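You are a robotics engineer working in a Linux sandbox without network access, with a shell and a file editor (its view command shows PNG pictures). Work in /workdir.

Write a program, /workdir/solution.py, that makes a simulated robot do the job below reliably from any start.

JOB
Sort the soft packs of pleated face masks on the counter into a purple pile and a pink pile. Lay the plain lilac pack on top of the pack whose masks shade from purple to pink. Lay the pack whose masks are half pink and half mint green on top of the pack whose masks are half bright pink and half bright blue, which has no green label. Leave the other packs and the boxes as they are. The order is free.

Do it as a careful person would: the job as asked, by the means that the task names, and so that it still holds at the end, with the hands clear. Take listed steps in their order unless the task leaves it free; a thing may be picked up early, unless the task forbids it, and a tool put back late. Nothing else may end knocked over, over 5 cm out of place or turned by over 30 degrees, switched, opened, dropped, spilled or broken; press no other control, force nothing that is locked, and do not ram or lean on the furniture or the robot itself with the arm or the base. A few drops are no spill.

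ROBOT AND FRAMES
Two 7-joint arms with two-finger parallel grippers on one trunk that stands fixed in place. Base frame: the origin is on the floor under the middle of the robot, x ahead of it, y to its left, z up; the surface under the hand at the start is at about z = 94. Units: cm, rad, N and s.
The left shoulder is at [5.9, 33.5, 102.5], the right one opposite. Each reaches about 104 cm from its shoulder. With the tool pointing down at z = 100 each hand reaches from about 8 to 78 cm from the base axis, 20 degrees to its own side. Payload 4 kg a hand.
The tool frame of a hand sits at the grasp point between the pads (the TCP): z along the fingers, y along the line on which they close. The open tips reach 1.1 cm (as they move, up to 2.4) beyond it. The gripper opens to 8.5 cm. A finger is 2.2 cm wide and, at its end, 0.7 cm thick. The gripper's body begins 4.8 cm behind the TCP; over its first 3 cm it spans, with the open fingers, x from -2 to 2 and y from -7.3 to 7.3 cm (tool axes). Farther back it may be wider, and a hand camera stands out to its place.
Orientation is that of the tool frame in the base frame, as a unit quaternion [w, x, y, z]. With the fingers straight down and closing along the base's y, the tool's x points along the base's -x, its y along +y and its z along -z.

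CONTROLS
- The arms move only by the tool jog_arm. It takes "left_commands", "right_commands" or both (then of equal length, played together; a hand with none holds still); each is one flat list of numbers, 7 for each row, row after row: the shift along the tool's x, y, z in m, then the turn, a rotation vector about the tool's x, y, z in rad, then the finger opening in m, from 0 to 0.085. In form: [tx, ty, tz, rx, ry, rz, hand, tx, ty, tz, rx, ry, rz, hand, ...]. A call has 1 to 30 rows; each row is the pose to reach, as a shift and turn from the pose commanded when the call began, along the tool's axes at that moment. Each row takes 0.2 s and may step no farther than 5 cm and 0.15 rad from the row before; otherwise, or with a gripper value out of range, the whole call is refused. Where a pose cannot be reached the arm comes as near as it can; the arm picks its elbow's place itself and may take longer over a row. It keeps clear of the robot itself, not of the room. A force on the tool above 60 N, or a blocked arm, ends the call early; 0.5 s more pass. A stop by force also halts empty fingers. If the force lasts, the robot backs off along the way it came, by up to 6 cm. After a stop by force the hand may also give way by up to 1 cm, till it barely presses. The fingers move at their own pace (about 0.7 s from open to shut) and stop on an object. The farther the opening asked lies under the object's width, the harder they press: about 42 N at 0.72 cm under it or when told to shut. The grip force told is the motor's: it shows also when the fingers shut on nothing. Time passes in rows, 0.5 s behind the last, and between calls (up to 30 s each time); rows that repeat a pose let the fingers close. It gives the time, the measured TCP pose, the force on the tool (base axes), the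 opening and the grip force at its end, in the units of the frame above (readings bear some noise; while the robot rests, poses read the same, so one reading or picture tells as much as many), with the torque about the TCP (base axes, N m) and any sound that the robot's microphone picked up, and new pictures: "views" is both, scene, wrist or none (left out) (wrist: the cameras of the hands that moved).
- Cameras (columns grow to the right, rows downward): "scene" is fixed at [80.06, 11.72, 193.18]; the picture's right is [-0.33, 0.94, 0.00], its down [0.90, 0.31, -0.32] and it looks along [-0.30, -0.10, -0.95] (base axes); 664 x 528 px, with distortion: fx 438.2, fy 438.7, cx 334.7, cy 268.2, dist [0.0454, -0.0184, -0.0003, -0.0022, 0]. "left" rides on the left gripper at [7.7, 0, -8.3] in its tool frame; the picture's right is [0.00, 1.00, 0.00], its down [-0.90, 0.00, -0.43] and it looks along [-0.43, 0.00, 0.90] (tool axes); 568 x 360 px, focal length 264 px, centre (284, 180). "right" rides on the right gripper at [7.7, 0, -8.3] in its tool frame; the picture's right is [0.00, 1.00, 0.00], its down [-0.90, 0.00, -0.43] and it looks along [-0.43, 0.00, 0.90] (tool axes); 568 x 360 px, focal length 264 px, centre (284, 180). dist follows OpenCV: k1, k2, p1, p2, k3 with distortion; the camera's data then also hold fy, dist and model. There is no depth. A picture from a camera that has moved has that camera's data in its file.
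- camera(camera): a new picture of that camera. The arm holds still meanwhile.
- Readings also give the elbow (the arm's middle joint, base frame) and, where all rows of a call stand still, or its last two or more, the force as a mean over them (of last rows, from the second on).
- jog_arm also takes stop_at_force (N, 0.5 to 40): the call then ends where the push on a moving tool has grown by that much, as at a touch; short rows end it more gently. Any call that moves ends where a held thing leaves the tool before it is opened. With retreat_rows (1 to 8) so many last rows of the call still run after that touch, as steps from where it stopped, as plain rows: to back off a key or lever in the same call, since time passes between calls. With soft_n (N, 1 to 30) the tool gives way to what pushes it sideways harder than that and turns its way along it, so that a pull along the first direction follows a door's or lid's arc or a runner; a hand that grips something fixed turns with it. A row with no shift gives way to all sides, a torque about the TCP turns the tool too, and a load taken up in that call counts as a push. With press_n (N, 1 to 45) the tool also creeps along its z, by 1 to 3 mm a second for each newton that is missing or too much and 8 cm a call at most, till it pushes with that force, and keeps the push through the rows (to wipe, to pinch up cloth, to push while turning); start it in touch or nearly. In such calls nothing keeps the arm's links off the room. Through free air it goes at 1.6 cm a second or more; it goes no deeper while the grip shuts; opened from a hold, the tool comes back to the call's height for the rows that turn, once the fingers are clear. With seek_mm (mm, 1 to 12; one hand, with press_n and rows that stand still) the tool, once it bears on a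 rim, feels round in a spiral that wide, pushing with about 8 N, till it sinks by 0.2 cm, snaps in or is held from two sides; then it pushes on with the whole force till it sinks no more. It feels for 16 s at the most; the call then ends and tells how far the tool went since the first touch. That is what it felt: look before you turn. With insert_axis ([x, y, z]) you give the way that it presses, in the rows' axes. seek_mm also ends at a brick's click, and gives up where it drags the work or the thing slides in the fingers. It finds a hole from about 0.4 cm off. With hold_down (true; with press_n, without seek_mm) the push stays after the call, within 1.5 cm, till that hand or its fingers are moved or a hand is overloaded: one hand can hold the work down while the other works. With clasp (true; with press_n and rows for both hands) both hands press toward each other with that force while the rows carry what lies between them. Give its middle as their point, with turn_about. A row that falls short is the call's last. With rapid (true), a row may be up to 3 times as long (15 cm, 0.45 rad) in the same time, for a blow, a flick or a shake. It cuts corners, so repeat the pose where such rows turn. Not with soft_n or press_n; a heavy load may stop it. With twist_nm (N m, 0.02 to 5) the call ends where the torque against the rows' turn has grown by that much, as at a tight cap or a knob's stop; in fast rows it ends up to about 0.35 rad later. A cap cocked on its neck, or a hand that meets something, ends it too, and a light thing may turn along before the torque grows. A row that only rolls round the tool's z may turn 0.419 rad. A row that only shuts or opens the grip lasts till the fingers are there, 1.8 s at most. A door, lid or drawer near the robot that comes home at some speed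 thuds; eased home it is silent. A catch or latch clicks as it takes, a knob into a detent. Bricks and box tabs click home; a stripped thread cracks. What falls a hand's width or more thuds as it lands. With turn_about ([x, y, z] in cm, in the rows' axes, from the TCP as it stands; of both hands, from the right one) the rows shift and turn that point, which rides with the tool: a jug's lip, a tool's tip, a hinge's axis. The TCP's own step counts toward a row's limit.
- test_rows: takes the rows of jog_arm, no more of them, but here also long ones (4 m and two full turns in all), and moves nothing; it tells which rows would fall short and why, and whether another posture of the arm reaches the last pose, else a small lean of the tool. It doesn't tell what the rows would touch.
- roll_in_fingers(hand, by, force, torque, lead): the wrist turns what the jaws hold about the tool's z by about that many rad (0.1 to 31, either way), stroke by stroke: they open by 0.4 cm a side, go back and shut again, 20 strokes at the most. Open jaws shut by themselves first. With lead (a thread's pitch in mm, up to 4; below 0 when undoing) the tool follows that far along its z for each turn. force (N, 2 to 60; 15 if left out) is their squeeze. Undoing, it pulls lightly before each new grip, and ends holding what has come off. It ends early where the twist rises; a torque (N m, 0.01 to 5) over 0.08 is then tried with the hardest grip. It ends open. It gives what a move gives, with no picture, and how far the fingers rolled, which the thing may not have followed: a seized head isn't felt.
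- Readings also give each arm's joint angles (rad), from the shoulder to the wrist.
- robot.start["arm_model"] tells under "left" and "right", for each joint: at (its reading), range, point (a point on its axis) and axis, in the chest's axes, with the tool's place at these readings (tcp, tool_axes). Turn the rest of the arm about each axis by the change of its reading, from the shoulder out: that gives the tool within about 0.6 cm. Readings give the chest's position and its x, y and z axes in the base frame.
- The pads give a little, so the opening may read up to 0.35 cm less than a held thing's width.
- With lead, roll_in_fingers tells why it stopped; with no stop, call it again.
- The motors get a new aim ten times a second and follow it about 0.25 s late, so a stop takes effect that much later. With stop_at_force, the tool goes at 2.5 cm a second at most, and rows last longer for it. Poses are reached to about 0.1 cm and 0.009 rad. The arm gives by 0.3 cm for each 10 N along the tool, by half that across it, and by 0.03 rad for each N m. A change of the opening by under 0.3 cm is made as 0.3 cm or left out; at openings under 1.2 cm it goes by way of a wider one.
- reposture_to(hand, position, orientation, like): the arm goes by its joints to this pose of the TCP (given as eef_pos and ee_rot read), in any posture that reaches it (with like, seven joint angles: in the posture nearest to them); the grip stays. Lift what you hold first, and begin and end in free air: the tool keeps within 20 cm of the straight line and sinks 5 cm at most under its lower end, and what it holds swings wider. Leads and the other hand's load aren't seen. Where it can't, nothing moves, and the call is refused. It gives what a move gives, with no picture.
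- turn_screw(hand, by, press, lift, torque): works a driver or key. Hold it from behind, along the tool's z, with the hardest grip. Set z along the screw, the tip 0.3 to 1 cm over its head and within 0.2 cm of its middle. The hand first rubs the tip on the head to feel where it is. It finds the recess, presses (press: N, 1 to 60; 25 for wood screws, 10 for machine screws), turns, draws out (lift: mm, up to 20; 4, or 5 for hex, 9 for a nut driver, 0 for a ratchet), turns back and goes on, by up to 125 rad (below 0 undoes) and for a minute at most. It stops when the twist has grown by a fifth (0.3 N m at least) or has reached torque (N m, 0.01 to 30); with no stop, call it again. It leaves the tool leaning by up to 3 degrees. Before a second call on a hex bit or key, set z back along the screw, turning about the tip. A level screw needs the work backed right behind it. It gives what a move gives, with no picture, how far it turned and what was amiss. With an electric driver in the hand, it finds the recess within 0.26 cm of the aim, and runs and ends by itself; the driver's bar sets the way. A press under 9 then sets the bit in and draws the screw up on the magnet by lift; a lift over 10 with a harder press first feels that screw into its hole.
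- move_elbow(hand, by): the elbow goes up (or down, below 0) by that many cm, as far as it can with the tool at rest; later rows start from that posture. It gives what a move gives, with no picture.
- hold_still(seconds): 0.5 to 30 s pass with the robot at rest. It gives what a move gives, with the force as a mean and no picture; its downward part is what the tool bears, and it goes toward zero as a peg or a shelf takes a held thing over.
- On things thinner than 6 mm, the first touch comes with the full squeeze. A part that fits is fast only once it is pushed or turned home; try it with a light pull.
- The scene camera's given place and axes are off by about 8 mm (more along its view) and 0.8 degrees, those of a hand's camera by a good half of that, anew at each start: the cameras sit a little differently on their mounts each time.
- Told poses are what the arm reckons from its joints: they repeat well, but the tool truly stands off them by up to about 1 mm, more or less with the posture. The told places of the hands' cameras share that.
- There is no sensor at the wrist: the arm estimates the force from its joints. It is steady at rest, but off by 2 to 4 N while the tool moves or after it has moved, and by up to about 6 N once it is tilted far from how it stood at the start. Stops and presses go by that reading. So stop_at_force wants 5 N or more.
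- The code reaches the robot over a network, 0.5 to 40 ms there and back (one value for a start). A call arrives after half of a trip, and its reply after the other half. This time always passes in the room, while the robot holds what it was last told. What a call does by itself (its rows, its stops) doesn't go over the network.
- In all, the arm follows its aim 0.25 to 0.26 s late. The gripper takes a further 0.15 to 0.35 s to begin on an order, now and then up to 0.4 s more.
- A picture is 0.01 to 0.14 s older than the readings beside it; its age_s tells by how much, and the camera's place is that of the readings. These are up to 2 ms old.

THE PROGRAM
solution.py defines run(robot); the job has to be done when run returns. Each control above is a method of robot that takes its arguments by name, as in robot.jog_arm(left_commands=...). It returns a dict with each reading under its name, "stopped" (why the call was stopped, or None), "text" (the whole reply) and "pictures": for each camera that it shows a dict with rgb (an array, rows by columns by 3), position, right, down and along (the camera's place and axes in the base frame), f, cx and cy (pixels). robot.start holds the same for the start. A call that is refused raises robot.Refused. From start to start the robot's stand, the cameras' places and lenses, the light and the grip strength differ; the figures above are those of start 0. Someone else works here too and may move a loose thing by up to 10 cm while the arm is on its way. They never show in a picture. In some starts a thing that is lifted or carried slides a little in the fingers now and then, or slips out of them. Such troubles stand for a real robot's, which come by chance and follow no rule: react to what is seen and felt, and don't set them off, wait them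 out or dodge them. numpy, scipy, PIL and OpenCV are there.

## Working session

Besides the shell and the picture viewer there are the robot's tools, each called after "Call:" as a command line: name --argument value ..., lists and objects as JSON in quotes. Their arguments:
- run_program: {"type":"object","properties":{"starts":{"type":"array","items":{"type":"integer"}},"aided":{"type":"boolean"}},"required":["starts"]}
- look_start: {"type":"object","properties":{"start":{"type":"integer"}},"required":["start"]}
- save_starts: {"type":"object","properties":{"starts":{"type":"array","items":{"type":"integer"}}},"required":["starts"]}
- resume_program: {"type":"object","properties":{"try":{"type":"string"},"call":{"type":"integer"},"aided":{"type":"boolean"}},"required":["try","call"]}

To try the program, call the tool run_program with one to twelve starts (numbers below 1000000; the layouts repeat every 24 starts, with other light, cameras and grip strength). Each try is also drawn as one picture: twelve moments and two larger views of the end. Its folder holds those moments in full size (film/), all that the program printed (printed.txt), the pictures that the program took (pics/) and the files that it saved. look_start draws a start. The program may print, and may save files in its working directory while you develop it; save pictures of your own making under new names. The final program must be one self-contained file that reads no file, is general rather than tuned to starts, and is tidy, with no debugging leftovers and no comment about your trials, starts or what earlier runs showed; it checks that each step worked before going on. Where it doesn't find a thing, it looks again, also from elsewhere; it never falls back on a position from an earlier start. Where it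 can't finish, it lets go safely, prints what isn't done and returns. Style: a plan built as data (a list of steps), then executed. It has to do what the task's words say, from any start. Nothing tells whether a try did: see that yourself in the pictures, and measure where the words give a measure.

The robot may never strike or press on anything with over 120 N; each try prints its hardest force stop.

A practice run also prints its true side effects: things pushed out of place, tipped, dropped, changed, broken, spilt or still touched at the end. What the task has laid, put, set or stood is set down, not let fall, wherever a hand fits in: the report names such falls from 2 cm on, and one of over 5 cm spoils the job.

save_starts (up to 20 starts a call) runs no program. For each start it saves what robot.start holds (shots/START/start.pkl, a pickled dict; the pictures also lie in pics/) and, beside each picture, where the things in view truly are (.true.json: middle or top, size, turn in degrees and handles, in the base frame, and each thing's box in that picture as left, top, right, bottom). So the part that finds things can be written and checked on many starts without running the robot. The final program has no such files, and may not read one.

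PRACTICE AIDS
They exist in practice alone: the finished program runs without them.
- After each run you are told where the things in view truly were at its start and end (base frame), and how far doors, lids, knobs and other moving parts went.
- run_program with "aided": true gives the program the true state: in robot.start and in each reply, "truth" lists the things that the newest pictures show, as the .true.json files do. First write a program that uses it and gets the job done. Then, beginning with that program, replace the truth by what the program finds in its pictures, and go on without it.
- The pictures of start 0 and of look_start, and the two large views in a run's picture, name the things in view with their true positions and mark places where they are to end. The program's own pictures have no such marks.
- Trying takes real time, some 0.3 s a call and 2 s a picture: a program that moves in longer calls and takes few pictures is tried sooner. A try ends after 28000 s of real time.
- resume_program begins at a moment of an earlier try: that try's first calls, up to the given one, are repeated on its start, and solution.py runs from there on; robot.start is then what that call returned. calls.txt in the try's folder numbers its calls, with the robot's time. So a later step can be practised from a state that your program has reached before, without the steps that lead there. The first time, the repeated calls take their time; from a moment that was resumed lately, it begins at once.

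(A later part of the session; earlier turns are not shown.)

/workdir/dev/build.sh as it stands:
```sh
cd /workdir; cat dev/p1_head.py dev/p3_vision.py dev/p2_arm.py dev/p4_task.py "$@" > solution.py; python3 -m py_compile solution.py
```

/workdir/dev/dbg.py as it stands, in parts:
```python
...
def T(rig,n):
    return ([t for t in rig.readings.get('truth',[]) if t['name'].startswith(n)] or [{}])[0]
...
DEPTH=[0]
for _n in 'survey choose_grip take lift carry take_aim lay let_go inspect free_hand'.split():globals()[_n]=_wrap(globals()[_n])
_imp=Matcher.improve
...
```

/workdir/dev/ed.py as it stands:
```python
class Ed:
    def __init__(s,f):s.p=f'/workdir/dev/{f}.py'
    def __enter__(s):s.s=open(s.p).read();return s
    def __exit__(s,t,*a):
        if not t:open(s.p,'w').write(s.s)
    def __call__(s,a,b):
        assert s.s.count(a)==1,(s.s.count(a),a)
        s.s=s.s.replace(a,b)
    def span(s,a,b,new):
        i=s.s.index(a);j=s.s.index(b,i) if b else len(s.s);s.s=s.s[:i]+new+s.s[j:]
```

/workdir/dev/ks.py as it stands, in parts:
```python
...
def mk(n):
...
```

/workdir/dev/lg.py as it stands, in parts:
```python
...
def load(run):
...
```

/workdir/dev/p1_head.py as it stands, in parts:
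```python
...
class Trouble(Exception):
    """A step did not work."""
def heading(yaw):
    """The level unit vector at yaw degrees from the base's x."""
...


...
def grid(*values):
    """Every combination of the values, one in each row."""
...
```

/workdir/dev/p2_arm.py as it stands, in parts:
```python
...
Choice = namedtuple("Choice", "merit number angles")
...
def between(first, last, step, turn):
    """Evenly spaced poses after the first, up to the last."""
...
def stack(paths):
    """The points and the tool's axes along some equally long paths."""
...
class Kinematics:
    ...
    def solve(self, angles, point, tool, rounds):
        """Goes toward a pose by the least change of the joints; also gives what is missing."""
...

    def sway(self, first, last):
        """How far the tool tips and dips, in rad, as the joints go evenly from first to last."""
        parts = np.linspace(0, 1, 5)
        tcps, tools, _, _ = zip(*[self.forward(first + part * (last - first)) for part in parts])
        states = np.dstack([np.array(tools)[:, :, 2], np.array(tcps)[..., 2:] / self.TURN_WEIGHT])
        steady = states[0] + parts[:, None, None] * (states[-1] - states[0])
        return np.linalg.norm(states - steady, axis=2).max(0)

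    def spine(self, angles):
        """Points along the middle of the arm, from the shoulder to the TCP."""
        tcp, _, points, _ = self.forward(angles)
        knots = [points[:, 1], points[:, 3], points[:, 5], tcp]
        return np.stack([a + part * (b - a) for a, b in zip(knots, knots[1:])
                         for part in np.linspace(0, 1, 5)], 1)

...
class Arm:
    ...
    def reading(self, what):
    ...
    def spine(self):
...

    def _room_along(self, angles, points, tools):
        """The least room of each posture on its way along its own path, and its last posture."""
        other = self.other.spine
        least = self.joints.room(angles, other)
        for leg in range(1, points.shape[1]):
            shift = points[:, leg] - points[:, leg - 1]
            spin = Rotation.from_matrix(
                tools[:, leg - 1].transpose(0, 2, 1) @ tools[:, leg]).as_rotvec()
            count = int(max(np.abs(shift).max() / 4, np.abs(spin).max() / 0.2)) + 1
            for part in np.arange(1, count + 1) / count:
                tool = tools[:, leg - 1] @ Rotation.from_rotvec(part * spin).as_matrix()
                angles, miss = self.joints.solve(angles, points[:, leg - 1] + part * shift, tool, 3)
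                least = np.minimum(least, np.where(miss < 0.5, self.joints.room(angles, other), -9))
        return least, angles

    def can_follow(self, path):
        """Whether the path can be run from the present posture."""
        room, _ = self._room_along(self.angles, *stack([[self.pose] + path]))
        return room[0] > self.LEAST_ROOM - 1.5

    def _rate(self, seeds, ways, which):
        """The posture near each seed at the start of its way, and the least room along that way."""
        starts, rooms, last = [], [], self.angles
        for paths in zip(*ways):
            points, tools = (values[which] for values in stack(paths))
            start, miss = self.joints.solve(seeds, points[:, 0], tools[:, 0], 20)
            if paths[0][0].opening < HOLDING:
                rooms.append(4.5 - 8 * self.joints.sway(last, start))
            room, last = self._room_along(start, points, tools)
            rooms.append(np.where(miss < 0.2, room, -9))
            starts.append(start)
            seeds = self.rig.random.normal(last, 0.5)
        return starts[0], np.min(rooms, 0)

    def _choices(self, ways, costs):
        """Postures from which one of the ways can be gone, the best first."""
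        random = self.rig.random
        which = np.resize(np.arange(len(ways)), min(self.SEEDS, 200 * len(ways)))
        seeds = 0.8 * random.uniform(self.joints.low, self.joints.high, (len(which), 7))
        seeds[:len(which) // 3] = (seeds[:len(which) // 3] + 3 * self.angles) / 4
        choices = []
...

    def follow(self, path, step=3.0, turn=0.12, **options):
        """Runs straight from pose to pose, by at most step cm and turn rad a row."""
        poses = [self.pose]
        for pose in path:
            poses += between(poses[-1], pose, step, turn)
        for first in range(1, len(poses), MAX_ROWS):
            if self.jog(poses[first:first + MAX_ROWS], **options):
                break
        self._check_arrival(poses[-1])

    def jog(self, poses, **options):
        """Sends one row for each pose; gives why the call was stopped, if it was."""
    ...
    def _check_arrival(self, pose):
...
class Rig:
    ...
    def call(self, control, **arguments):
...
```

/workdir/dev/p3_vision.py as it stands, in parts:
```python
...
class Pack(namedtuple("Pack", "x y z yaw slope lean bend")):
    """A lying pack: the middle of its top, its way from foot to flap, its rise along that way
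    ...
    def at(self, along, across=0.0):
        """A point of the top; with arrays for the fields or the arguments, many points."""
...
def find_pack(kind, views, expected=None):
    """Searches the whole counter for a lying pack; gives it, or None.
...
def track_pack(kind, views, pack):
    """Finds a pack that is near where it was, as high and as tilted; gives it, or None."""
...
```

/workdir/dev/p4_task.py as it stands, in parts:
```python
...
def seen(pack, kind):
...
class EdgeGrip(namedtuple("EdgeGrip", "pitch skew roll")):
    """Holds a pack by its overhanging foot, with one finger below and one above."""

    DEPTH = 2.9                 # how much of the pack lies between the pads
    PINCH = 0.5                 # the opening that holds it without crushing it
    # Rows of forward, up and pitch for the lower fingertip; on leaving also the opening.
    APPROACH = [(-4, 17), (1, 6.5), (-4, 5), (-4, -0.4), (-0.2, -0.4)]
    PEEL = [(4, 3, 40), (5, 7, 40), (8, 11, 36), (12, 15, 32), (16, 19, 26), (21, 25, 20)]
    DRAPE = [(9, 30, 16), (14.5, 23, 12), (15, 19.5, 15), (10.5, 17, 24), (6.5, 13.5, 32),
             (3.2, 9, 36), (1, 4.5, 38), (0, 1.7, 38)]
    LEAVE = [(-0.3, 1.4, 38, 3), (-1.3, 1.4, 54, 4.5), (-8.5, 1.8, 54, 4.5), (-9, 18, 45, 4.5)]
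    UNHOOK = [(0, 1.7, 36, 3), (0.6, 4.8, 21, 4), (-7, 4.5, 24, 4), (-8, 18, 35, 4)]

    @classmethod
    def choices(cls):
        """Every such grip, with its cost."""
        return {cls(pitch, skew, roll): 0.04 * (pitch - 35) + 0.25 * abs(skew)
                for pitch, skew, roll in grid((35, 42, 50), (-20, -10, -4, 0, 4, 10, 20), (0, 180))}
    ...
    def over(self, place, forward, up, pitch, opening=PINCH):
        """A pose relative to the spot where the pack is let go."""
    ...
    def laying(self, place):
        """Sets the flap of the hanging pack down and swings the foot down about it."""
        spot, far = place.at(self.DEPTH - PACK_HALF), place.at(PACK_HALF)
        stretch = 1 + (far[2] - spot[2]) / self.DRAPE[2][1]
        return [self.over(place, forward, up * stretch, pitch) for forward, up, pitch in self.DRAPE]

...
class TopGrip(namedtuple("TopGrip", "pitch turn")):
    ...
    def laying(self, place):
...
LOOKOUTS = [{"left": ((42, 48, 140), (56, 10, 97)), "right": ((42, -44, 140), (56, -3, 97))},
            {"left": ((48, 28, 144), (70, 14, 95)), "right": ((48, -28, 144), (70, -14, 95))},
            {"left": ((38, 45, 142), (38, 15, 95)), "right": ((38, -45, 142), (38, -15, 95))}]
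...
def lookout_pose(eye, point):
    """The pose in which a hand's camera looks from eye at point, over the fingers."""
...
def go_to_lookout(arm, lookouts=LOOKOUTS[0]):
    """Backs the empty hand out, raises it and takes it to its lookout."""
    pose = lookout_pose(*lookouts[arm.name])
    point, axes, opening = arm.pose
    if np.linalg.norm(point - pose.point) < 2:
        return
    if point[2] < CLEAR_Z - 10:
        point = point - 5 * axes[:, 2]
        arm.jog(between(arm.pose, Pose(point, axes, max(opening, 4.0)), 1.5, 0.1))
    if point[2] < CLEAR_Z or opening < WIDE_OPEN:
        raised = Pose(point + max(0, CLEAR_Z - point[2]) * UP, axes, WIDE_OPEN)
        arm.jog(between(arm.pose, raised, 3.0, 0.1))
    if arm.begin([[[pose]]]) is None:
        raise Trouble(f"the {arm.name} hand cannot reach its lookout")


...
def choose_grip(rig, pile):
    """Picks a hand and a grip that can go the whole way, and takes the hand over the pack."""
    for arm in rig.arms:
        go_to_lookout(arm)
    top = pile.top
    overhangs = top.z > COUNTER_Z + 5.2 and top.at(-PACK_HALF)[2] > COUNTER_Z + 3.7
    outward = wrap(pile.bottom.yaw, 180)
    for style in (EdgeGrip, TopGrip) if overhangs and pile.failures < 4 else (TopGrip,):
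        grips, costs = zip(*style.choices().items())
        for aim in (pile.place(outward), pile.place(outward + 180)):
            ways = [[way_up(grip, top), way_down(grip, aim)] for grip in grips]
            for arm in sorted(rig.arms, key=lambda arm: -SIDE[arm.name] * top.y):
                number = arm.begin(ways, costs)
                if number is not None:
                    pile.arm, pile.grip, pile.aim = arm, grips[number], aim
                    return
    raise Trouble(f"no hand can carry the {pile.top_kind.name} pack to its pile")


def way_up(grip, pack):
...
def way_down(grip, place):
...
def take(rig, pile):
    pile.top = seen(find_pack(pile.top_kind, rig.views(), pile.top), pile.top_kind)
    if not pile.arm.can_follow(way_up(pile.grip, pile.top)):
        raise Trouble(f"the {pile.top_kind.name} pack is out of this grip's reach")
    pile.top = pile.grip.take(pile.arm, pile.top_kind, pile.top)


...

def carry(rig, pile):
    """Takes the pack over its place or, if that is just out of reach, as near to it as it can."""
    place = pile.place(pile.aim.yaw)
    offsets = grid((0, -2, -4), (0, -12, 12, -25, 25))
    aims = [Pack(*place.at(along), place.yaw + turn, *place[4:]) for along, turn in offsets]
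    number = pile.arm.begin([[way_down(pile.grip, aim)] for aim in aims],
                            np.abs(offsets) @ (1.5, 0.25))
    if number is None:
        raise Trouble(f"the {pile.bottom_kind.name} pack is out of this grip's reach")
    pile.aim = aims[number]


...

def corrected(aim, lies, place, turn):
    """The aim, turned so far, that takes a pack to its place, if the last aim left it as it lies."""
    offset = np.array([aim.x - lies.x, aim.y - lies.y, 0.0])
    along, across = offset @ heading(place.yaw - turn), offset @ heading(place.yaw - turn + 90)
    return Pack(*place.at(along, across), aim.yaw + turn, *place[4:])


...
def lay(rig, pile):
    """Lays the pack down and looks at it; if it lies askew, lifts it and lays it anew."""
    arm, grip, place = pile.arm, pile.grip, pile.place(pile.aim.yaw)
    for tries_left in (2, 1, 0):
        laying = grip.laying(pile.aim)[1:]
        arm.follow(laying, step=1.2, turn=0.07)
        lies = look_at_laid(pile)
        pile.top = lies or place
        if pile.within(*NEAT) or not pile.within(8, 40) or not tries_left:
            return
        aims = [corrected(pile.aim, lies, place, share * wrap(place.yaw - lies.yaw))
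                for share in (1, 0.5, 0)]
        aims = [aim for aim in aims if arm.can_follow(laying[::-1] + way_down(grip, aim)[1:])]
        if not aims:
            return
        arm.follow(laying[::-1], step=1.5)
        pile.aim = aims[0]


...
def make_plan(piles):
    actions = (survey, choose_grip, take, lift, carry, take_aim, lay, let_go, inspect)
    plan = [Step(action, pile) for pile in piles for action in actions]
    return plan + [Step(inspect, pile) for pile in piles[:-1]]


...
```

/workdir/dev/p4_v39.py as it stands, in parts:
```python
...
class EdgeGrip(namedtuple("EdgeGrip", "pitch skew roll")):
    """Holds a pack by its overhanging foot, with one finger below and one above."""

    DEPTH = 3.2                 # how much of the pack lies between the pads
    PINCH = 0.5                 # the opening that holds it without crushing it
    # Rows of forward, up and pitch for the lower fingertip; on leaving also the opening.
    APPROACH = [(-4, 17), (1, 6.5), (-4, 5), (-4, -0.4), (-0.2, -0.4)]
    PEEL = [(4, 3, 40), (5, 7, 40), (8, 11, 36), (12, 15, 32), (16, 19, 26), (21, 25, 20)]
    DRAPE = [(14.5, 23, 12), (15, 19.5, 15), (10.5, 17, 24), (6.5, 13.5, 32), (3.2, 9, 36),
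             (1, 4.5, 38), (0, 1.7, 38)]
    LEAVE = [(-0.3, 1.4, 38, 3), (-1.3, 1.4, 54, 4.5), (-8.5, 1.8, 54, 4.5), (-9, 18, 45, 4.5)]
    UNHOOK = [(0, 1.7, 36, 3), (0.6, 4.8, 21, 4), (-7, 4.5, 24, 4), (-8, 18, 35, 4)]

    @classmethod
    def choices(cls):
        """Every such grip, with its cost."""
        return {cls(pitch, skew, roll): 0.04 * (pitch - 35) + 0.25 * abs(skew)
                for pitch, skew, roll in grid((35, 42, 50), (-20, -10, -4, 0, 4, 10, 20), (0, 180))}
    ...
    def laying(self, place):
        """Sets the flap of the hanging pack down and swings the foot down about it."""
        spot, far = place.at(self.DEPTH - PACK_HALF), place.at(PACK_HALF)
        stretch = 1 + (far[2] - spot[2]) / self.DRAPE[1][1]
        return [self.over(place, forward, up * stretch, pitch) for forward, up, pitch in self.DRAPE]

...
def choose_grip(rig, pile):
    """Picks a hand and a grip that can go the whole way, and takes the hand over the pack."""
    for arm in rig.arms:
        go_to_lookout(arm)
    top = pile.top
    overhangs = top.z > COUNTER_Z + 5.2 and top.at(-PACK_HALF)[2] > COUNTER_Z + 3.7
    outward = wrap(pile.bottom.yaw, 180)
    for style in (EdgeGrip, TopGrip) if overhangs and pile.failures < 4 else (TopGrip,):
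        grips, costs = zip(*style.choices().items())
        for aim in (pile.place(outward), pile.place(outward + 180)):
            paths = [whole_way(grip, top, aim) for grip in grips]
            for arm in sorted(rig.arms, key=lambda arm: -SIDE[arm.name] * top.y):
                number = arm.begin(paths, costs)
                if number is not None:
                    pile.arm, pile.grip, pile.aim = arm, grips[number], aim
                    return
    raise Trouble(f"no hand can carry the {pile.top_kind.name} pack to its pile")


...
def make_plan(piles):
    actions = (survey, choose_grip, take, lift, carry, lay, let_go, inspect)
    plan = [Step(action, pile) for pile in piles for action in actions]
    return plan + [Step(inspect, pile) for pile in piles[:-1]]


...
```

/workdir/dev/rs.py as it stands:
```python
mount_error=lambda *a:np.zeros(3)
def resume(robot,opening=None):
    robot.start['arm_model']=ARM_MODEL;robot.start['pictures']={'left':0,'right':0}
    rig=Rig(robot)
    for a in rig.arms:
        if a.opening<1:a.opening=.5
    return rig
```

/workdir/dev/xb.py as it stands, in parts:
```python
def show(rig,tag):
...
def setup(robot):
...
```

View /workdir/dev/v.png

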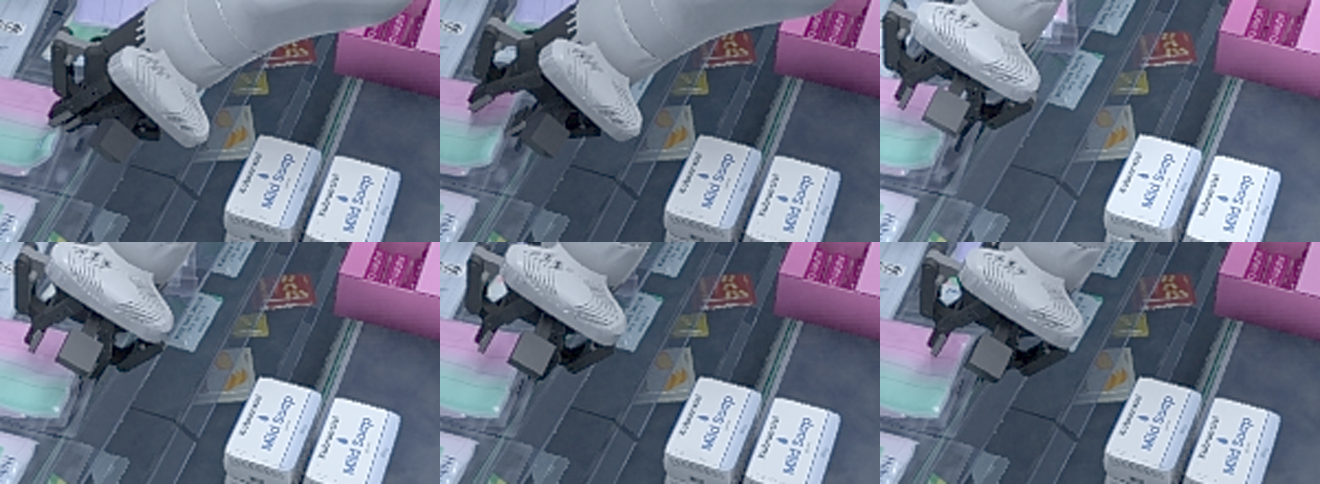

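Call:
resume_program --try "041_start54" --call 50 --aided true

```text
start 54: the program ran to its end; ended at 108 s after 4 calls; force stops 0; side effects: none; picture: runs/043_start54/film.png
truly, at the start (base frame, cm): lilac mask pack middle [45.0, 17.0, 101.3], turned -90.0 degrees; purple and pink mask pack middle [76.6, -9.8, 96.2], turned 23.0 degrees; pink and green mask pack middle [45.1, -11.0, 100.5], turned -90.0 degrees; pink and blue mask pack middle [83.2, 16.3, 96.0], turned 101.0 degrees; soap box middle [43.5, 17.0, 99.1], turned -90.0 degrees; soap box middle [43.5, 17.0, 95.7], turned -90.0 degrees; pink sweets box middle [43.5, -11.0, 96.7], turned 0.0 degrees; soap box middle [50.5, 17.0, 99.1], turned -90.0 degrees; berry chew bar middle [43.0, -11.0, 95.2], turned -1.0 degrees; berry chew bar middle [45.5, -11.0, 95.2], turned 0.0 degrees; soap box middle [50.5, 17.0, 95.7], turned -90.0 degrees; berry chew bar middle [48.0, -11.0, 95.2], turned 1.0 degrees; kitchen scale tare button middle [50.9, 37.5, 95.9], slid to -0.0 (shut 0.0, open 0.2); kitchen scale middle [59.5, 43.0, 94.9], turned -90.0 degrees
truly, at the end (base frame, cm): lilac mask pack middle [77.5, -10.5, 97.4]; purple and pink mask pack middle [76.3, -9.9, 96.1], turned 24.0 degrees; pink and green mask pack middle [83.6, 16.2, 97.0]; pink and blue mask pack middle [83.1, 16.6, 96.0], turned 100.0 degrees; soap box middle [50.5, 17.0, 99.1], turned -90.0 degrees; soap box middle [50.5, 17.0, 95.7], turned -90.0 degrees; green-label mask pack middle [76.9, -2.1, 95.5], turned 6.0 degrees; green-label mask pack middle [79.3, 28.1, 95.2], turned 96.0 degrees; soap box middle [43.5, 17.0, 99.1], turned -90.0 degrees; soap box middle [43.5, 17.0, 95.7],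 turned -90.0 degrees; white mask pack middle [90.7, 1.5, 95.3], turned -167.0 degrees; white mask pack middle [92.1, 18.7, 95.8], turned -170.0 degrees; kitchen scale tare button middle [50.9, 37.5, 95.9], slid to -0.0 (shut 0.0, open 0.2); kitchen scale middle [59.5, 43.0, 94.9], turned -90.0 degrees; berry chew bar middle [48.0, -11.0, 95.2], turned 1.0 degrees; berry chew bar middle [45.5, -11.0, 95.2], turned 0.0 degrees
truly, parts that move: kitchen scale tare button slides from 0 (shut) to 2 (open) mm: -0 at the start, -0 to -0 on the way, -0 at the end
tilt54 [83.6, 16.2, 97.3] tip [72.4 14.7 96.8] depth 1.6 off -0.36 piv 3 footz [98.1 97.7]
out [83.6, 16.2, 97.0] tip [65.3 13.4 97.3] depth -4.0 off 4.24 piv 7 footz [97.2 96. ]
```

```bash
cd /workdir/dev && sed -i '/lookout_pose((71/d' xb.py && cat > xc.py <<'E'
def run(robot):
    rig,a,g,P=setup(robot);p=a.pose;u=heading(10.4);show(rig,'tilt54')
    for f in(.5,1,1.5,2.5):a.jog(between(a.pose,p._replace(point=p.point-f*u),.5,.07));show(rig,f)
E
cd .. && sh dev/build.sh dev/dbg.py dev/am.py dev/rs.py dev/xb.py dev/xc.py; python3 - <<'E'
import sys;sys.path.insert(0,'/workdir/dev')
from lg import *
for r,I in(('041_start54',range(48,54)),('041_start58',range(48,55))):
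  L=load(r)
  for i in I:l=L[i];print(i+1,l['step'],l['control'],l['time'],l['right_eef_pos'],l['right_joint angles'],T(l,'pink and g').get('centre'),T(l,'pink and g').get('top_z'),l['right_grasp_force'])
E
```

```text
49 lay jog_arm 104.5 [72.0, 14.57, 98.85] [1.115, 0.911, 0.702, 1.161, -0.038, 0.415, 0.916] [82.9, 16.2, 97.4] 99.7 33.7
50 lay camera 104.5 [72.0, 14.57, 98.85] [1.115, 0.911, 0.702, 1.161, -0.038, 0.415, 0.916] [82.9, 16.2, 97.4] 99.7 33.7
51 let_go jog_arm 106.8 [73.04, 14.71, 99.75] [0.873, 0.991, 0.492, 0.644, -0.124, 0.997, 1.08] [83.5, 16.2, 97.2] 98.5 0.3
52 let_go jog_arm 108.0 [65.81, 13.44, 100.16] [1.038, 0.812, 0.56, 1.037, -0.113, 0.82, 1.061] [77.3, 15.6, 96.4] 97.9 0.0
53 let_go camera 108.0 [65.81, 13.44, 100.16] [1.038, 0.812, 0.56, 1.037, -0.113, 0.82, 1.061] [77.3, 15.6, 96.4] 97.9 0.0
54 let_go jog_arm 110.6 [64.18, 13.21, 99.35] [1.082, 0.791, 0.574, 1.115, -0.093, 0.775, 1.037] [77.3, 15.6, 96.4] 97.9 0.0
49 lay jog_arm 106.3 [73.33, 14.64, 104.88] [1.072, 0.869, 0.689, 1.028, -0.052, 0.548, 0.983] [83.6, 14.5, 99.8] 105.4 11.6
50 lay jog_arm 107.8 [71.76, 14.39, 99.63] [1.117, 0.897, 0.702, 1.155, -0.04, 0.438, 0.934] [82.8, 14.6, 97.6] 100.2 11.3
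51 lay camera 107.8 [71.76, 14.39, 99.63] [1.117, 0.897, 0.702, 1.155, -0.04, 0.438, 0.934] [82.8, 14.6, 97.6] 100.2 11.3
52 let_go jog_arm 110.1 [72.73, 14.51, 100.52] [0.873, 0.967, 0.487, 0.675, -0.131, 0.981, 1.107] [83.0, 14.9, 97.4] 99.6 0.1
53 let_go jog_arm 111.2 [65.63, 13.2, 101.0] [1.044, 0.796, 0.562, 1.047, -0.105, 0.819, 1.061] [81.1, 14.6, 96.9] 98.5 0.1
54 let_go camera 111.2 [65.63, 13.2, 101.0] [1.044, 0.796, 0.562, 1.047, -0.105, 0.819, 1.061] [81.1, 14.6, 96.9] 98.5 0.1
55 let_go jog_arm 114.0 [64.74, 13.07, 117.16] [1.108, 0.67, 0.648, 0.864, -0.021, 1.005, 1.045] [81.1, 14.6, 96.8] 98.5 0.2
```

Call:
resume_program --try "041_start54" --call 51 --aided true

```text
start 54: the program ran to its end; ended at 111 s after 9 calls; force stops 0; side effects: none; picture: runs/044_start54/film.png
truly, at the start (base frame, cm): lilac mask pack middle [45.0, 17.0, 101.3], turned -90.0 degrees; purple and pink mask pack middle [76.6, -9.8, 96.2], turned 23.0 degrees; pink and green mask pack middle [45.1, -11.0, 100.5], turned -90.0 degrees; pink and blue mask pack middle [83.2, 16.3, 96.0], turned 101.0 degrees; soap box middle [43.5, 17.0, 99.1], turned -90.0 degrees; soap box middle [43.5, 17.0, 95.7], turned -90.0 degrees; pink sweets box middle [43.5, -11.0, 96.7], turned 0.0 degrees; soap box middle [50.5, 17.0, 99.1], turned -90.0 degrees; berry chew bar middle [43.0, -11.0, 95.2], turned -1.0 degrees; berry chew bar middle [45.5, -11.0, 95.2], turned 0.0 degrees; soap box middle [50.5, 17.0, 95.7], turned -90.0 degrees; berry chew bar middle [48.0, -11.0, 95.2], turned 1.0 degrees; kitchen scale tare button middle [50.9, 37.5, 95.9], slid to -0.0 (shut 0.0, open 0.2); kitchen scale middle [59.5, 43.0, 94.9], turned -90.0 degrees
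truly, at the end (base frame, cm): lilac mask pack middle [77.5, -10.5, 97.4]; purple and pink mask pack middle [76.3, -9.9, 96.1], turned 24.0 degrees; pink and green mask pack middle [83.5, 16.2, 97.0]; pink and blue mask pack middle [83.1, 16.6, 95.9], turned 100.0 degrees; green-label mask pack middle [79.3, 28.1, 95.2], turned 96.0 degrees; green-label mask pack middle [76.9, -2.1, 95.5], turned 6.0 degrees; soap box middle [50.5, 17.0, 99.1], turned -90.0 degrees; soap box middle [50.5, 17.0, 95.7], turned -90.0 degrees; white mask pack middle [92.1, 18.7, 95.8], turned -170.0 degrees; white mask pack middle [90.7, 1.5, 95.3], turned -167.0 degrees; soap box middle [43.5, 17.0, 99.1], turned -90.0 degrees; soap box middle [43.5, 17.0, 95.7], turned -90.0 degrees; kitchen scale tare button middle [50.9, 37.5, 95.9], slid to -0.0 (shut 0.0, open 0.2); kitchen scale middle [59.5, 43.0, 94.9], turned -90.0 degrees; kids mask pack middle [88.2, -11.3, 96.4], turned 127.0 degrees; black cloth mask pack middle [85.0, 15.0, 68.3], turned -90.0 degrees
truly, parts that move: kitchen scale tare button slides from 0 (shut) to 2 (open) mm: -0 at the start, -0 to -0 on the way, -0 at the end
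tilt54 [83.5, 16.2, 97.2] tip [72.4 14.6 96.8] depth 1.7 off -0.38 piv 4 footz [98.2 97.7]
0.5 [83.5, 16.2, 97.2] tip [71.8 14.5 96.8] depth 1.1 off -0.25 piv 5 footz [98.  97.1]
1 [83.5, 16.2, 97.1] tip [71.4 14.3 96.8] depth 0.5 off -0.33 piv 6 footz [97.5 96.4]
1.5 [83.5, 16.2, 97.0] tip [70.9 14.3 96.8] depth -0.2 off -0.16 piv 7 footz [97.2 95.9]
2.5 [83.5, 16.2, 97.0] tip [70.  14.2 96.7] depth -0.7 off 0.65 piv 7 footz [97.2 95.9]
```

Call:
resume_program --try "041_start58" --call 52 --aided true

```text
start 58: the program ran to its end; ended at 114 s after 9 calls; force stops 0; side effects: masks pinkgreen is still touched; picture: runs/045_start58/film.png
truly, at the start (base frame, cm): lilac mask pack middle [45.0, 17.0, 101.3], turned -90.0 degrees; purple and pink mask pack middle [76.6, -9.8, 96.2], turned 23.0 degrees; pink and green mask pack middle [45.1, -11.0, 100.5], turned -90.0 degrees; pink and blue mask pack middle [83.2, 16.3, 96.0], turned 101.0 degrees; pink sweets box middle [43.5, -11.0, 96.7], turned 0.0 degrees; soap box middle [43.5, 17.0, 99.1], turned -90.0 degrees; berry chew bar middle [45.5, -11.0, 95.2], turned 0.0 degrees; berry chew bar middle [48.0, -11.0, 95.2], turned 1.0 degrees; soap box middle [43.5, 17.0, 95.7], turned -90.0 degrees; soap box middle [50.5, 17.0, 99.1], turned -90.0 degrees; soap box middle [50.5, 17.0, 95.7], turned -90.0 degrees; kitchen scale tare button middle [50.9, 37.5, 95.9], slid to -0.0 (shut 0.0, open 0.2); kitchen scale middle [59.5, 43.0, 94.9], turned -90.0 degrees
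truly, at the end (base frame, cm): lilac mask pack middle [75.4, -9.5, 97.9]; purple and pink mask pack middle [76.4, -9.9, 96.1], turned 23.0 degrees; pink and green mask pack middle [82.2, 14.8, 97.1]; pink and blue mask pack middle [83.0, 16.5, 96.0], turned 100.0 degrees; green-label mask pack middle [79.3, 27.9, 95.2], turned 96.0 degrees; green-label mask pack middle [76.9, -2.1, 95.4], turned 6.0 degrees; soap box middle [50.5, 17.0, 99.1], turned -90.0 degrees; soap box middle [50.5, 17.0, 95.7], turned -90.0 degrees; white mask pack middle [92.1, 18.7, 95.8], turned -170.0 degrees; white mask pack middle [90.7, 1.5, 95.3], turned -167.0 degrees; soap box middle [43.5, 17.0, 99.1], turned -90.0 degrees; soap box middle [43.5, 17.0, 95.7], turned -90.0 degrees; kitchen scale tare button middle [50.9, 37.5, 95.9], slid to -0.0 (shut 0.0, open 0.2); kids mask pack middle [88.2, -11.3, 96.4], turned 128.0 degrees; kitchen scale middle [59.5, 43.0, 94.9], turned -90.0 degrees; berry chew bar middle [48.0, -11.0, 95.2], turned 1.0 degrees
truly, parts that move: kitchen scale tare button slides from 0 (shut) to 2 (open) mm: -0 at the start, -0 to -0 on the way, -0 at the end
tilt54 [83.0, 14.9, 97.4] tip [72.1 14.4 97.5] depth 1.9 off -0.17 piv 8 footz [99.4 98.6]
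0.5 [82.9, 14.9, 97.3] tip [71.6 14.4 97.5] depth 1.3 off -0.13 piv 8 footz [98.9 98.1]
1 [83.0, 14.8, 97.3] tip [71.2 14.2 97.6] depth 0.7 off -0.12 piv 8 footz [98.5 97.7]
1.5 [82.7, 14.8, 97.2] tip [70.6 14.2 97.6] depth 0.3 off -0.13 piv 9 footz [98.3 97.3]
2.5 [82.2, 14.8, 97.1] tip [69.7 13.9 97.5] depth -0.0 off -0.08 piv 6 footz [97.5 97.3]
```

Call:
resume_program --try "039_start54" --call 49 --aided true

```text
start 54: the program ran to its end; ended at 97 s after 9 calls; force stops 0; side effects: masks pinkgreen is still touched; picture: runs/046_start54/film.png
truly, at the start (base frame, cm): lilac mask pack middle [45.0, 17.0, 101.3], turned -90.0 degrees; purple and pink mask pack middle [76.6, -9.8, 96.2], turned 23.0 degrees; pink and green mask pack middle [45.1, -11.0, 100.5], turned -90.0 degrees; pink and blue mask pack middle [83.2, 16.3, 96.0], turned 101.0 degrees; soap box middle [43.5, 17.0, 99.1], turned -90.0 degrees; soap box middle [43.5, 17.0, 95.7], turned -90.0 degrees; pink sweets box middle [43.5, -11.0, 96.7], turned 0.0 degrees; soap box middle [50.5, 17.0, 99.1], turned -90.0 degrees; berry chew bar middle [43.0, -11.0, 95.2], turned -1.0 degrees; berry chew bar middle [45.5, -11.0, 95.2], turned 0.0 degrees; soap box middle [50.5, 17.0, 95.7], turned -90.0 degrees; berry chew bar middle [48.0, -11.0, 95.2], turned 1.0 degrees; kitchen scale tare button middle [50.9, 37.5, 95.9], slid to -0.0 (shut 0.0, open 0.2); kitchen scale middle [59.5, 43.0, 94.9], turned -90.0 degrees
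truly, at the end (base frame, cm): lilac mask pack middle [76.5, -10.4, 97.3]; purple and pink mask pack middle [76.4, -9.9, 96.1], turned 24.0 degrees; pink and green mask pack middle [79.8, 17.0, 97.3]; pink and blue mask pack middle [83.0, 16.5, 95.9], turned 100.0 degrees; green-label mask pack middle [79.3, 28.1, 95.2], turned 96.0 degrees; green-label mask pack middle [76.9, -2.1, 95.5], turned 6.0 degrees; soap box middle [50.5, 17.0, 99.1], turned -90.0 degrees; soap box middle [50.5, 17.0, 95.7], turned -90.0 degrees; white mask pack middle [92.1, 18.7, 95.8], turned -170.0 degrees; white mask pack middle [90.7, 1.5, 95.3], turned -167.0 degrees; soap box middle [43.5, 17.0, 99.1], turned -90.0 degrees; soap box middle [43.5, 17.0, 95.7], turned -90.0 degrees; kitchen scale tare button middle [50.9, 37.5, 95.9], slid to -0.0 (shut 0.0, open 0.2); kitchen scale middle [59.5, 43.0, 94.9], turned -90.0 degrees; kids mask pack middle [88.2, -11.3, 96.4], turned 128.0 degrees; black cloth mask pack middle [85.0, 15.0, 68.3], turned -90.0 degrees
truly, parts that move: kitchen scale tare button slides from 0 (shut) to 2 (open) mm: -0 at the start, -0 to -0 on the way, -0 at the end
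tilt54 [82.2, 17.3, 97.4] tip [72.7 14.9 96.8] depth 3.5 off -0.30 piv -3 footz [99.2 99.6]
0.5 [81.8, 17.3, 97.4] tip [72.3 14.8 96.9] depth 3.4 off -0.24 piv -3 footz [99.3 99.7]
1 [81.3, 17.2, 97.3] tip [71.8 14.7 96.7] depth 3.4 off -0.25 piv -3 footz [99.1 99.6]
1.5 [80.7, 17.1, 97.3] tip [71.3 14.6 96.8] depth 3.4 off -0.27 piv -4 footz [99.2 99.6]
2.5 [79.8, 17.0, 97.3] tip [70.3 14.4 96.8] depth 3.5 off -0.20 piv -3 footz [99.3 99.8]
```

```bash
cd /workdir/dev && cp p2_arm.py p2_v41.py && cp p4_task.py p4_v41.py && python3 - <<'E'
from ed import Ed
with Ed('p2_arm') as R:
    R.span('    def sway(self','    def spine(self, angles)','')
    R.span('    def _room_along(','    def follow(','''    def _room_along(self, angles, points, tools):
        """The least room of each posture on its way along its own path."""
        other = self.other.spine
        least = self.joints.room(angles, other)
        for leg in range(1, points.shape[1]):
            shift = points[:, leg] - points[:, leg - 1]
            spin = Rotation.from_matrix(
                tools[:, leg - 1].transpose(0, 2, 1) @ tools[:, leg]).as_rotvec()
            count = int(max(np.abs(shift).max() / 4, np.abs(spin).max() / 0.2)) + 1
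            for part in np.arange(1, count + 1) / count:
                tool = tools[:, leg - 1] @ Rotation.from_rotvec(part * spin).as_matrix()
                angles, miss = self.joints.solve(angles, points[:, leg - 1] + part * shift, tool, 3)
                least = np.minimum(least, np.where(miss < 0.5, self.joints.room(angles, other), -9))
        return least

    def can_follow(self, path):
        """Whether the path can be run from the present posture."""
        room = self._room_along(self.angles, *stack([[self.pose] + path]))
        return room[0] > self.LEAST_ROOM - 1.5

    def _choices(self, paths, costs):
        """Postures from which one of the equally long paths can be run, the best first."""
        random = self.rig.random
        which = np.resize(np.arange(len(paths)), min(self.SEEDS, 200 * len(paths)))
        points, tools = (values[which] for values in stack(paths))
        seeds = 0.8 * random.uniform(self.joints.low, self.joints.high, (len(which), 7))
        seeds[:len(which) // 3] = (seeds[:len(which) // 3] + 3 * self.angles) / 4
        choices = []
        for spread in (0.3, 0.15, 0.0):
            angles, miss = self.joints.solve(seeds, points[:, 0], tools[:, 0], 20)
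            found = np.flatnonzero(miss < 0.2)
            if not len(found):
                break
            angles, numbers = angles[found], which[found]
            room = self._room_along(angles, points[found], tools[found])
            merit = (np.minimum(room, self.AMPLE_ROOM) - 10 * (room < self.LEAST_ROOM)
                     - np.array(costs)[numbers] - 0.3 * np.abs(angles - self.angles).max(1))
            choices += [Choice(merit[i], numbers[i], angles[i])
                        for i in np.flatnonzero(room >= self.LEAST_ROOM)]
            best = np.argsort(-merit)[:12]
            seeds = random.normal(angles[random.choice(best, len(which))], spread)
        return sorted(choices, key=lambda choice: -choice.merit)

    def begin(self, paths, costs=(0,)):
        """Goes through free air to the start of the best path; gives its number, or None."""
        refused = []
        for choice in self._choices(paths, costs):
            if len(refused) >= 6 or any(np.abs(choice.angles - old).max() < 0.7 for old in refused):
                continue
            pose = paths[choice.number][0]
            x, y, z, w = Rotation.from_matrix(pose.axes).as_quat().tolist()
            try:
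                self.rig.call("reposture_to", hand=self.name, position=pose.point.tolist(),
                              orientation=[w, x, y, z], like=choice.angles.tolist())
            except Trouble:
                refused.append(choice.angles)
                continue
            self._check_arrival(pose)
            return choice.number
        return None

''')
with Ed('p4_task') as R:
    R('''DRAPE = [(9, 30, 16), (14.5, 23, 12), (15, 19.5, 15), (10.5, 17, 24), (6.5, 13.5, 32),
             (3.2, 9, 36), (1, 4.5, 38), (0, 1.7, 38)]''','''DRAPE = [(14.5, 23, 12), (15, 19.5, 15), (10.5, 17, 24), (6.5, 13.5, 32), (3.2, 9, 36),
             (1, 4.5, 38), (0, 1.7, 38)]''')
    R("self.DRAPE[2][1]","self.DRAPE[1][1]")
    R("arm.begin([[[pose]]])","arm.begin([[pose]])")
    R("ways = [[way_up(grip, top), way_down(grip, aim)] for grip in grips]","paths = [way_up(grip, top) + way_down(grip, aim) for grip in grips]")
    R("arm.begin(ways, costs)","arm.begin(paths, costs)")
    R("grip.laying(pile.aim)[1:]","grip.laying(pile.aim)")
    R("way_down(grip, aim)[1:]","way_down(grip, aim)")
    R.span("def carry(","def corrected(",'''def reachable_aim(pile):
    """The place on the lower pack or, if that is just out of reach, one that is near enough."""
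    place = pile.place(pile.aim.yaw)
    for turn, along in grid((0, -10, 10, -22, 22), (0, -1.5, -3)):
        aim = Pack(*place.at(along), place.yaw + turn, *place[4:])
        if pile.arm.can_follow(way_down(pile.grip, aim)):
            return aim
    raise Trouble(f"the {pile.bottom_kind.name} pack is out of this grip's reach")


def carry(rig, pile):
    """Takes the pack over its pile and looks where the lower pack lies now."""
    pile.arm.follow(pile.grip.laying(pile.aim)[:1], step=2.5, turn=0.07)
    for lookouts in LOOKOUTS:
        go_to_lookout(pile.arm.other, lookouts)
        views = rig.views()
        bottom = (track_pack(pile.bottom_kind, views, pile.bottom)
                  or find_pack(pile.bottom_kind, views, pile.bottom))
        if bottom:
            break
    go_to_lookout(pile.arm.other)
    pile.bottom = seen(bottom, pile.bottom_kind)
    pile.aim = reachable_aim(pile)


''')
    R("carry, take_aim, lay","carry, lay")
    R("way_up(pile.grip, pile.top)):","way_up(pile.grip, pile.top) + way_down(pile.grip, pile.aim)):")
with Ed('dbg') as R:
    R("lift carry take_aim lay","lift carry lay")
E
cat > ks3.py <<'E'
from ks import *
import time
np.set_printoptions(precision=2,suppress=True,linewidth=200)
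ww=lambda g,a,b:way_up(g,a)+way_down(g,b)
def job(a):
    n,i=a;rig,J=mk(n);arm=rig.arms[i];o=[];rg=np.random.default_rng(n)
    for k in range(3):
        G,C=zip(*EdgeGrip.choices().items());paths=[ww(g,*J[i]) for g in G];t=time.time();c=arm._choices(paths,C)[0];t=time.time()-t
        P=[ww(G[c.number],*[Pack(*rg.normal(p,(.5,.5,.4,1.5,0,0,0))) for p in J[i]]) for _ in range(40)]
        r=arm._room_along(rg.normal(c.angles,.03,(40,7)),*stack(P))
        o.append(f'{n} {arm.name} {np.array(G[c.number])} {np.percentile(r,[0,10,50])} {c.angles} {t:.1f}')
    return '\n'.join(o)
from multiprocessing import Pool
print(*Pool().map(job,[(n,i) for i in(0,1) for n in range(4)]),sep='\n')
E
OMP_NUM_THREADS=1 python3 ks3.py
```

```text
0 left [ 50   0 180] [0.37 0.63 1.58] [-0.99  0.54 -2.79  1.94  0.88  1.84 -0.1 ] 3.1
0 left [ 50   0 180] [-0.37  0.32  1.63] [-0.98  0.54 -2.79  1.94  0.88  1.84 -0.11] 3.5
0 left [ 50   0 180] [-0.28  0.62  1.52] [-0.99  0.54 -2.79  1.94  0.88  1.84 -0.1 ] 3.3
1 left [ 50   0 180] [-9.    1.65  2.26] [-0.85  0.39 -2.77  1.89  0.81  1.85 -0.26] 3.1
1 left [ 50   0 180] [-9.    0.34  2.06] [-0.86  0.39 -2.78  1.89  0.81  1.84 -0.26] 3.2
1 left [ 50   0 180] [1.29 1.65 2.16] [-0.83  0.39 -2.77  1.89  0.81  1.85 -0.27] 3.3
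2 left [ 50   0 180] [-9.    2.03  2.67] [-0.91  0.45 -2.52  1.86  0.96  1.67  0.  ] 4.1
2 left [ 42   0 180] [1.26 1.41 2.71] [-0.82  0.46 -2.57  1.96  1.07  1.74 -0.14] 4.0
2 left [ 42   0 180] [0.87 1.79 2.36] [-0.81  0.46 -2.56  1.96  1.07  1.74 -0.15] 4.1
3 left [50  0  0] [2.02 2.45 2.88] [-0.85  0.44 -2.64  1.89 -2.25 -1.78 -0.15] 3.9
3 left [50  0  0] [2.2  2.43 2.93] [-0.8   0.44 -2.62  1.89 -2.24 -1.8  -0.17] 4.0
3 left [ 50   0 180] [2.27 2.41 2.86] [-0.85  0.43 -2.64  1.89  0.9   1.78 -0.14] 4.2
0 right [50  0  0] [0.72 1.13 1.86] [ 0.39 -0.15 -0.91  1.72  0.56  1.35  0.19] 3.9
0 right [50  0  0] [1.16 1.33 1.98] [ 0.24 -0.19 -1.    1.71  0.52  1.32  0.24] 4.0
0 right [50  0  0] [0.76 1.14 2.05] [ 0.28 -0.18 -0.98  1.71  0.53  1.33  0.22] 4.0
1 right [50  0  0] [0.46 1.49 2.37] [ 0.44 -0.38 -0.78  1.81  0.4   1.36  0.32] 4.5
1 right [42  0  0] [0.3  1.34 1.99] [-0.38  0.25 -2.4   1.87  0.92  1.84 -0.42] 4.2
1 right [50  0  0] [0.87 1.46 2.64] [ 0.42 -0.38 -0.78  1.81  0.39  1.35  0.33] 4.2
2 right [35  0  0] [2.33 2.56 2.83] [ 0.19 -0.4  -0.84  1.96  0.62  1.01  0.29] 4.2
2 right [35  0  0] [2.5  3.02 3.48] [ 0.48 -0.3  -0.72  1.96  0.77  1.13  0.12] 4.0
2 right [35  0  0] [1.79 2.06 2.78] [ 0.21 -0.39 -0.84  1.96  0.63  1.02  0.27] 4.3
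3 right [35  0  0] [0.86 1.73 2.64] [ 1.85 -0.21  0.08  1.97  0.95  1.62 -0.28] 4.5
3 right [35  0  0] [1.1  1.68 2.69] [ 1.86 -0.21  0.09  1.97  0.95  1.62 -0.28] 4.6
3 right [35  0  0] [0.71 1.76 2.48] [ 1.88 -0.21  0.1   1.97  0.95  1.62 -0.28] 4.6
```

```bash
cd /workdir/dev && python3 - <<'E'
from ed import Ed
with Ed('p4_task') as R:
    R("    for turn, along in grid((0, -10, 10, -22, 22), (0, -1.5, -3)):\n","    offsets = grid((0, -1.5, -3), (0, -10, 10, -22, 22))\n    for along, turn in offsets[np.argsort(np.abs(offsets) @ (1, 0.2))]:\n")
E
cat > xc.py <<'E'
def run(robot):
    rig,a,g,P=setup(robot);P=P._replace(z=P.z+.7,x=P.x-.3,y=P.y-.3);o=lambda *r:g.over(P,*r)
    a.follow([o(-3,1.4,62,4.5)],step=.5,turn=.05);show(rig,3)
    a.follow([o(-5,1.4,66,4.5)],step=.5,turn=.05);show(rig,5);print(a.angles)
E
cd .. && sh dev/build.sh dev/dbg.py dev/am.py dev/rs.py dev/xb.py dev/xc.py
```

```text
(no output)
```

Call:
resume_program --try "041_start58" --call 52 --aided true

```text
start 58: the program ran to its end; ended at 113 s after 4 calls; force stops 0; side effects: masks pinkgreen is still touched; picture: runs/047_start58/film.png
truly, at the start (base frame, cm): lilac mask pack middle [45.0, 17.0, 101.3], turned -90.0 degrees; purple and pink mask pack middle [76.6, -9.8, 96.2], turned 23.0 degrees; pink and green mask pack middle [45.1, -11.0, 100.5], turned -90.0 degrees; pink and blue mask pack middle [83.2, 16.3, 96.0], turned 101.0 degrees; pink sweets box middle [43.5, -11.0, 96.7], turned 0.0 degrees; soap box middle [43.5, 17.0, 99.1], turned -90.0 degrees; berry chew bar middle [45.5, -11.0, 95.2], turned 0.0 degrees; berry chew bar middle [48.0, -11.0, 95.2], turned 1.0 degrees; soap box middle [43.5, 17.0, 95.7], turned -90.0 degrees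; soap box middle [50.5, 17.0, 99.1], turned -90.0 degrees; soap box middle [50.5, 17.0, 95.7], turned -90.0 degrees; kitchen scale tare button middle [50.9, 37.5, 95.9], slid to -0.0 (shut 0.0, open 0.2); kitchen scale middle [59.5, 43.0, 94.9], turned -90.0 degrees
truly, at the end (base frame, cm): lilac mask pack middle [75.3, -9.5, 97.8]; purple and pink mask pack middle [76.4, -9.9, 96.1], turned 23.0 degrees; pink and green mask pack middle [80.9, 14.5, 97.0]; pink and blue mask pack middle [83.0, 16.6, 96.0], turned 101.0 degrees; green-label mask pack middle [79.3, 27.9, 95.2], turned 95.0 degrees; green-label mask pack middle [76.9, -2.1, 95.4], turned 7.0 degrees; soap box middle [50.5, 17.0, 99.1], turned -90.0 degrees; soap box middle [50.5, 17.0, 95.7], turned -90.0 degrees; white mask pack middle [92.1, 18.7, 95.8], turned -170.0 degrees; white mask pack middle [90.7, 1.5, 95.3], turned -167.0 degrees; soap box middle [43.5, 17.0, 99.1], turned -90.0 degrees; soap box middle [43.5, 17.0, 95.7], turned -90.0 degrees; kitchen scale tare button middle [50.9, 37.5, 95.9], slid to -0.0 (shut 0.0, open 0.2); kitchen scale middle [59.5, 43.0, 94.9], turned -90.0 degrees; kids mask pack middle [88.2, -11.3, 96.5], turned 128.0 degrees; berry chew bar middle [48.0, -11.0, 95.2], turned 1.0 degrees
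truly, parts that move: kitchen scale tare button slides from 0 (shut) to 2 (open) mm: -0 at the start, -0 to -0 on the way, -0 at the end
3 [82.4, 14.8, 97.2] tip [70.4 14.1 97.6] depth 0.4 off -0.02 piv 5 footz [98.2 97.8]
5 [80.9, 14.5, 97.0] tip [68.4 13.8 97.5] depth 0.0 off 0.08 piv 6 footz [97.9 97.2]
[[ 0.8  1.1  0.4  0.3 -0.2  1.4  1.1]]
```

```bash
cd /workdir/dev && cat > xc.py <<'E'
def run(robot):
    rig,a,g,P=setup(robot);P=P._replace(z=P.z+.7,x=P.x-.3,y=P.y-.3);o=lambda *r:g.over(P,*r)
    a.follow([o(-1.3,1.1,54,4.5),o(-2.6,.7,54,4.5)],step=.5,turn=.05);show(rig,2.6)
    a.follow([o(-7,.7,54,4.5)]*2,step=10,rapid=True);show(rig,7)
E
cd .. && sh dev/build.sh dev/dbg.py dev/am.py dev/rs.py dev/xb.py dev/xc.py
```

```text
(no output)
```

Call:
resume_program --try "041_start58" --call 52 --aided true

```text
start 58: the program ran to its end; ended at 112 s after 4 calls; force stops 0; side effects: none; picture: runs/048_start58/film.png
truly, at the start (base frame, cm): lilac mask pack middle [45.0, 17.0, 101.3], turned -90.0 degrees; purple and pink mask pack middle [76.6, -9.8, 96.2], turned 23.0 degrees; pink and green mask pack middle [45.1, -11.0, 100.5], turned -90.0 degrees; pink and blue mask pack middle [83.2, 16.3, 96.0], turned 101.0 degrees; pink sweets box middle [43.5, -11.0, 96.7], turned 0.0 degrees; soap box middle [43.5, 17.0, 99.1], turned -90.0 degrees; berry chew bar middle [45.5, -11.0, 95.2], turned 0.0 degrees; berry chew bar middle [48.0, -11.0, 95.2], turned 1.0 degrees; soap box middle [43.5, 17.0, 95.7], turned -90.0 degrees; soap box middle [50.5, 17.0, 99.1], turned -90.0 degrees; soap box middle [50.5, 17.0, 95.7], turned -90.0 degrees; kitchen scale tare button middle [50.9, 37.5, 95.9], slid to -0.0 (shut 0.0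, open 0.2); kitchen scale middle [59.5, 43.0, 94.9], turned -90.0 degrees
truly, at the end (base frame, cm): lilac mask pack middle [75.3, -9.5, 97.8]; purple and pink mask pack middle [76.4, -9.9, 96.1], turned 24.0 degrees; pink and green mask pack middle [79.7, 14.4, 96.7]; pink and blue mask pack middle [82.9, 16.6, 96.0], turned 101.0 degrees; soap box middle [50.5, 17.0, 99.1], turned -90.0 degrees; soap box middle [50.5, 17.0, 95.7], turned -90.0 degrees; green-label mask pack middle [76.9, -2.1, 95.4], turned 7.0 degrees; green-label mask pack middle [79.3, 27.9, 95.2], turned 95.0 degrees; soap box middle [43.5, 17.0, 99.1], turned -90.0 degrees; soap box middle [43.5, 17.0, 95.7], turned -90.0 degrees; white mask pack middle [90.7, 1.5, 95.3], turned -167.0 degrees; white mask pack middle [92.1, 18.7, 95.8], turned -170.0 degrees; kitchen scale tare button middle [50.9, 37.5, 95.9], slid to -0.0 (shut 0.0, open 0.2); kitchen scale middle [59.5, 43.0, 94.9], turned -90.0 degrees; berry chew bar middle [48.0, -11.0, 95.2], turned 1.0 degrees; kids mask pack middle [88.2, -11.3, 96.5], turned 128.0 degrees
truly, parts that move: kitchen scale tare button slides from 0 (shut) to 2 (open) mm: -0 at the start, -0 to -0 on the way, -0 at the end
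2.6 [82.9, 14.9, 97.1] tip [70.8 14.2 96.9] depth 0.6 off 0.03 piv 7 footz [97.7 97.1]
7 [79.7, 14.4, 96.7] tip [66.4 13.3 96.8] depth -0.7 off 0.45 piv 11 footz [97.4 95.7]
```

```bash
cd /workdir/dev && cat > xc.py <<'E'
def run(robot):
    rig,a,g,P=setup(robot);P=P._replace(z=P.z+.7,x=P.x-.3,y=P.y-.3);o=lambda *r:g.over(P,*r)
    rig.arms[0].begin([[lookout_pose((80,33,106),(71,14,97))]])
    a.follow([o(-1.3,1.1,54,4.5),o(-2.6,.7,54,4.5)],step=.5,turn=.05);show(rig,2.6)
    rig.call('hold_still',seconds=3);show(rig,'wait')
    a.follow([o(-3.2,.7,54,4.5)],step=.1);show(rig,3.2)
    a.follow([o(-3.2,.1,54,4.5)],step=.2);show(rig,'low');print(a.reading('wrist_force'))
    a.follow([o(-4.5,.1,54,4.5)],step=.3);show(rig,4.5)
E
cd .. && sh dev/build.sh dev/dbg.py dev/am.py dev/rs.py dev/xb.py dev/xc.py
```

```text
(no output)
```

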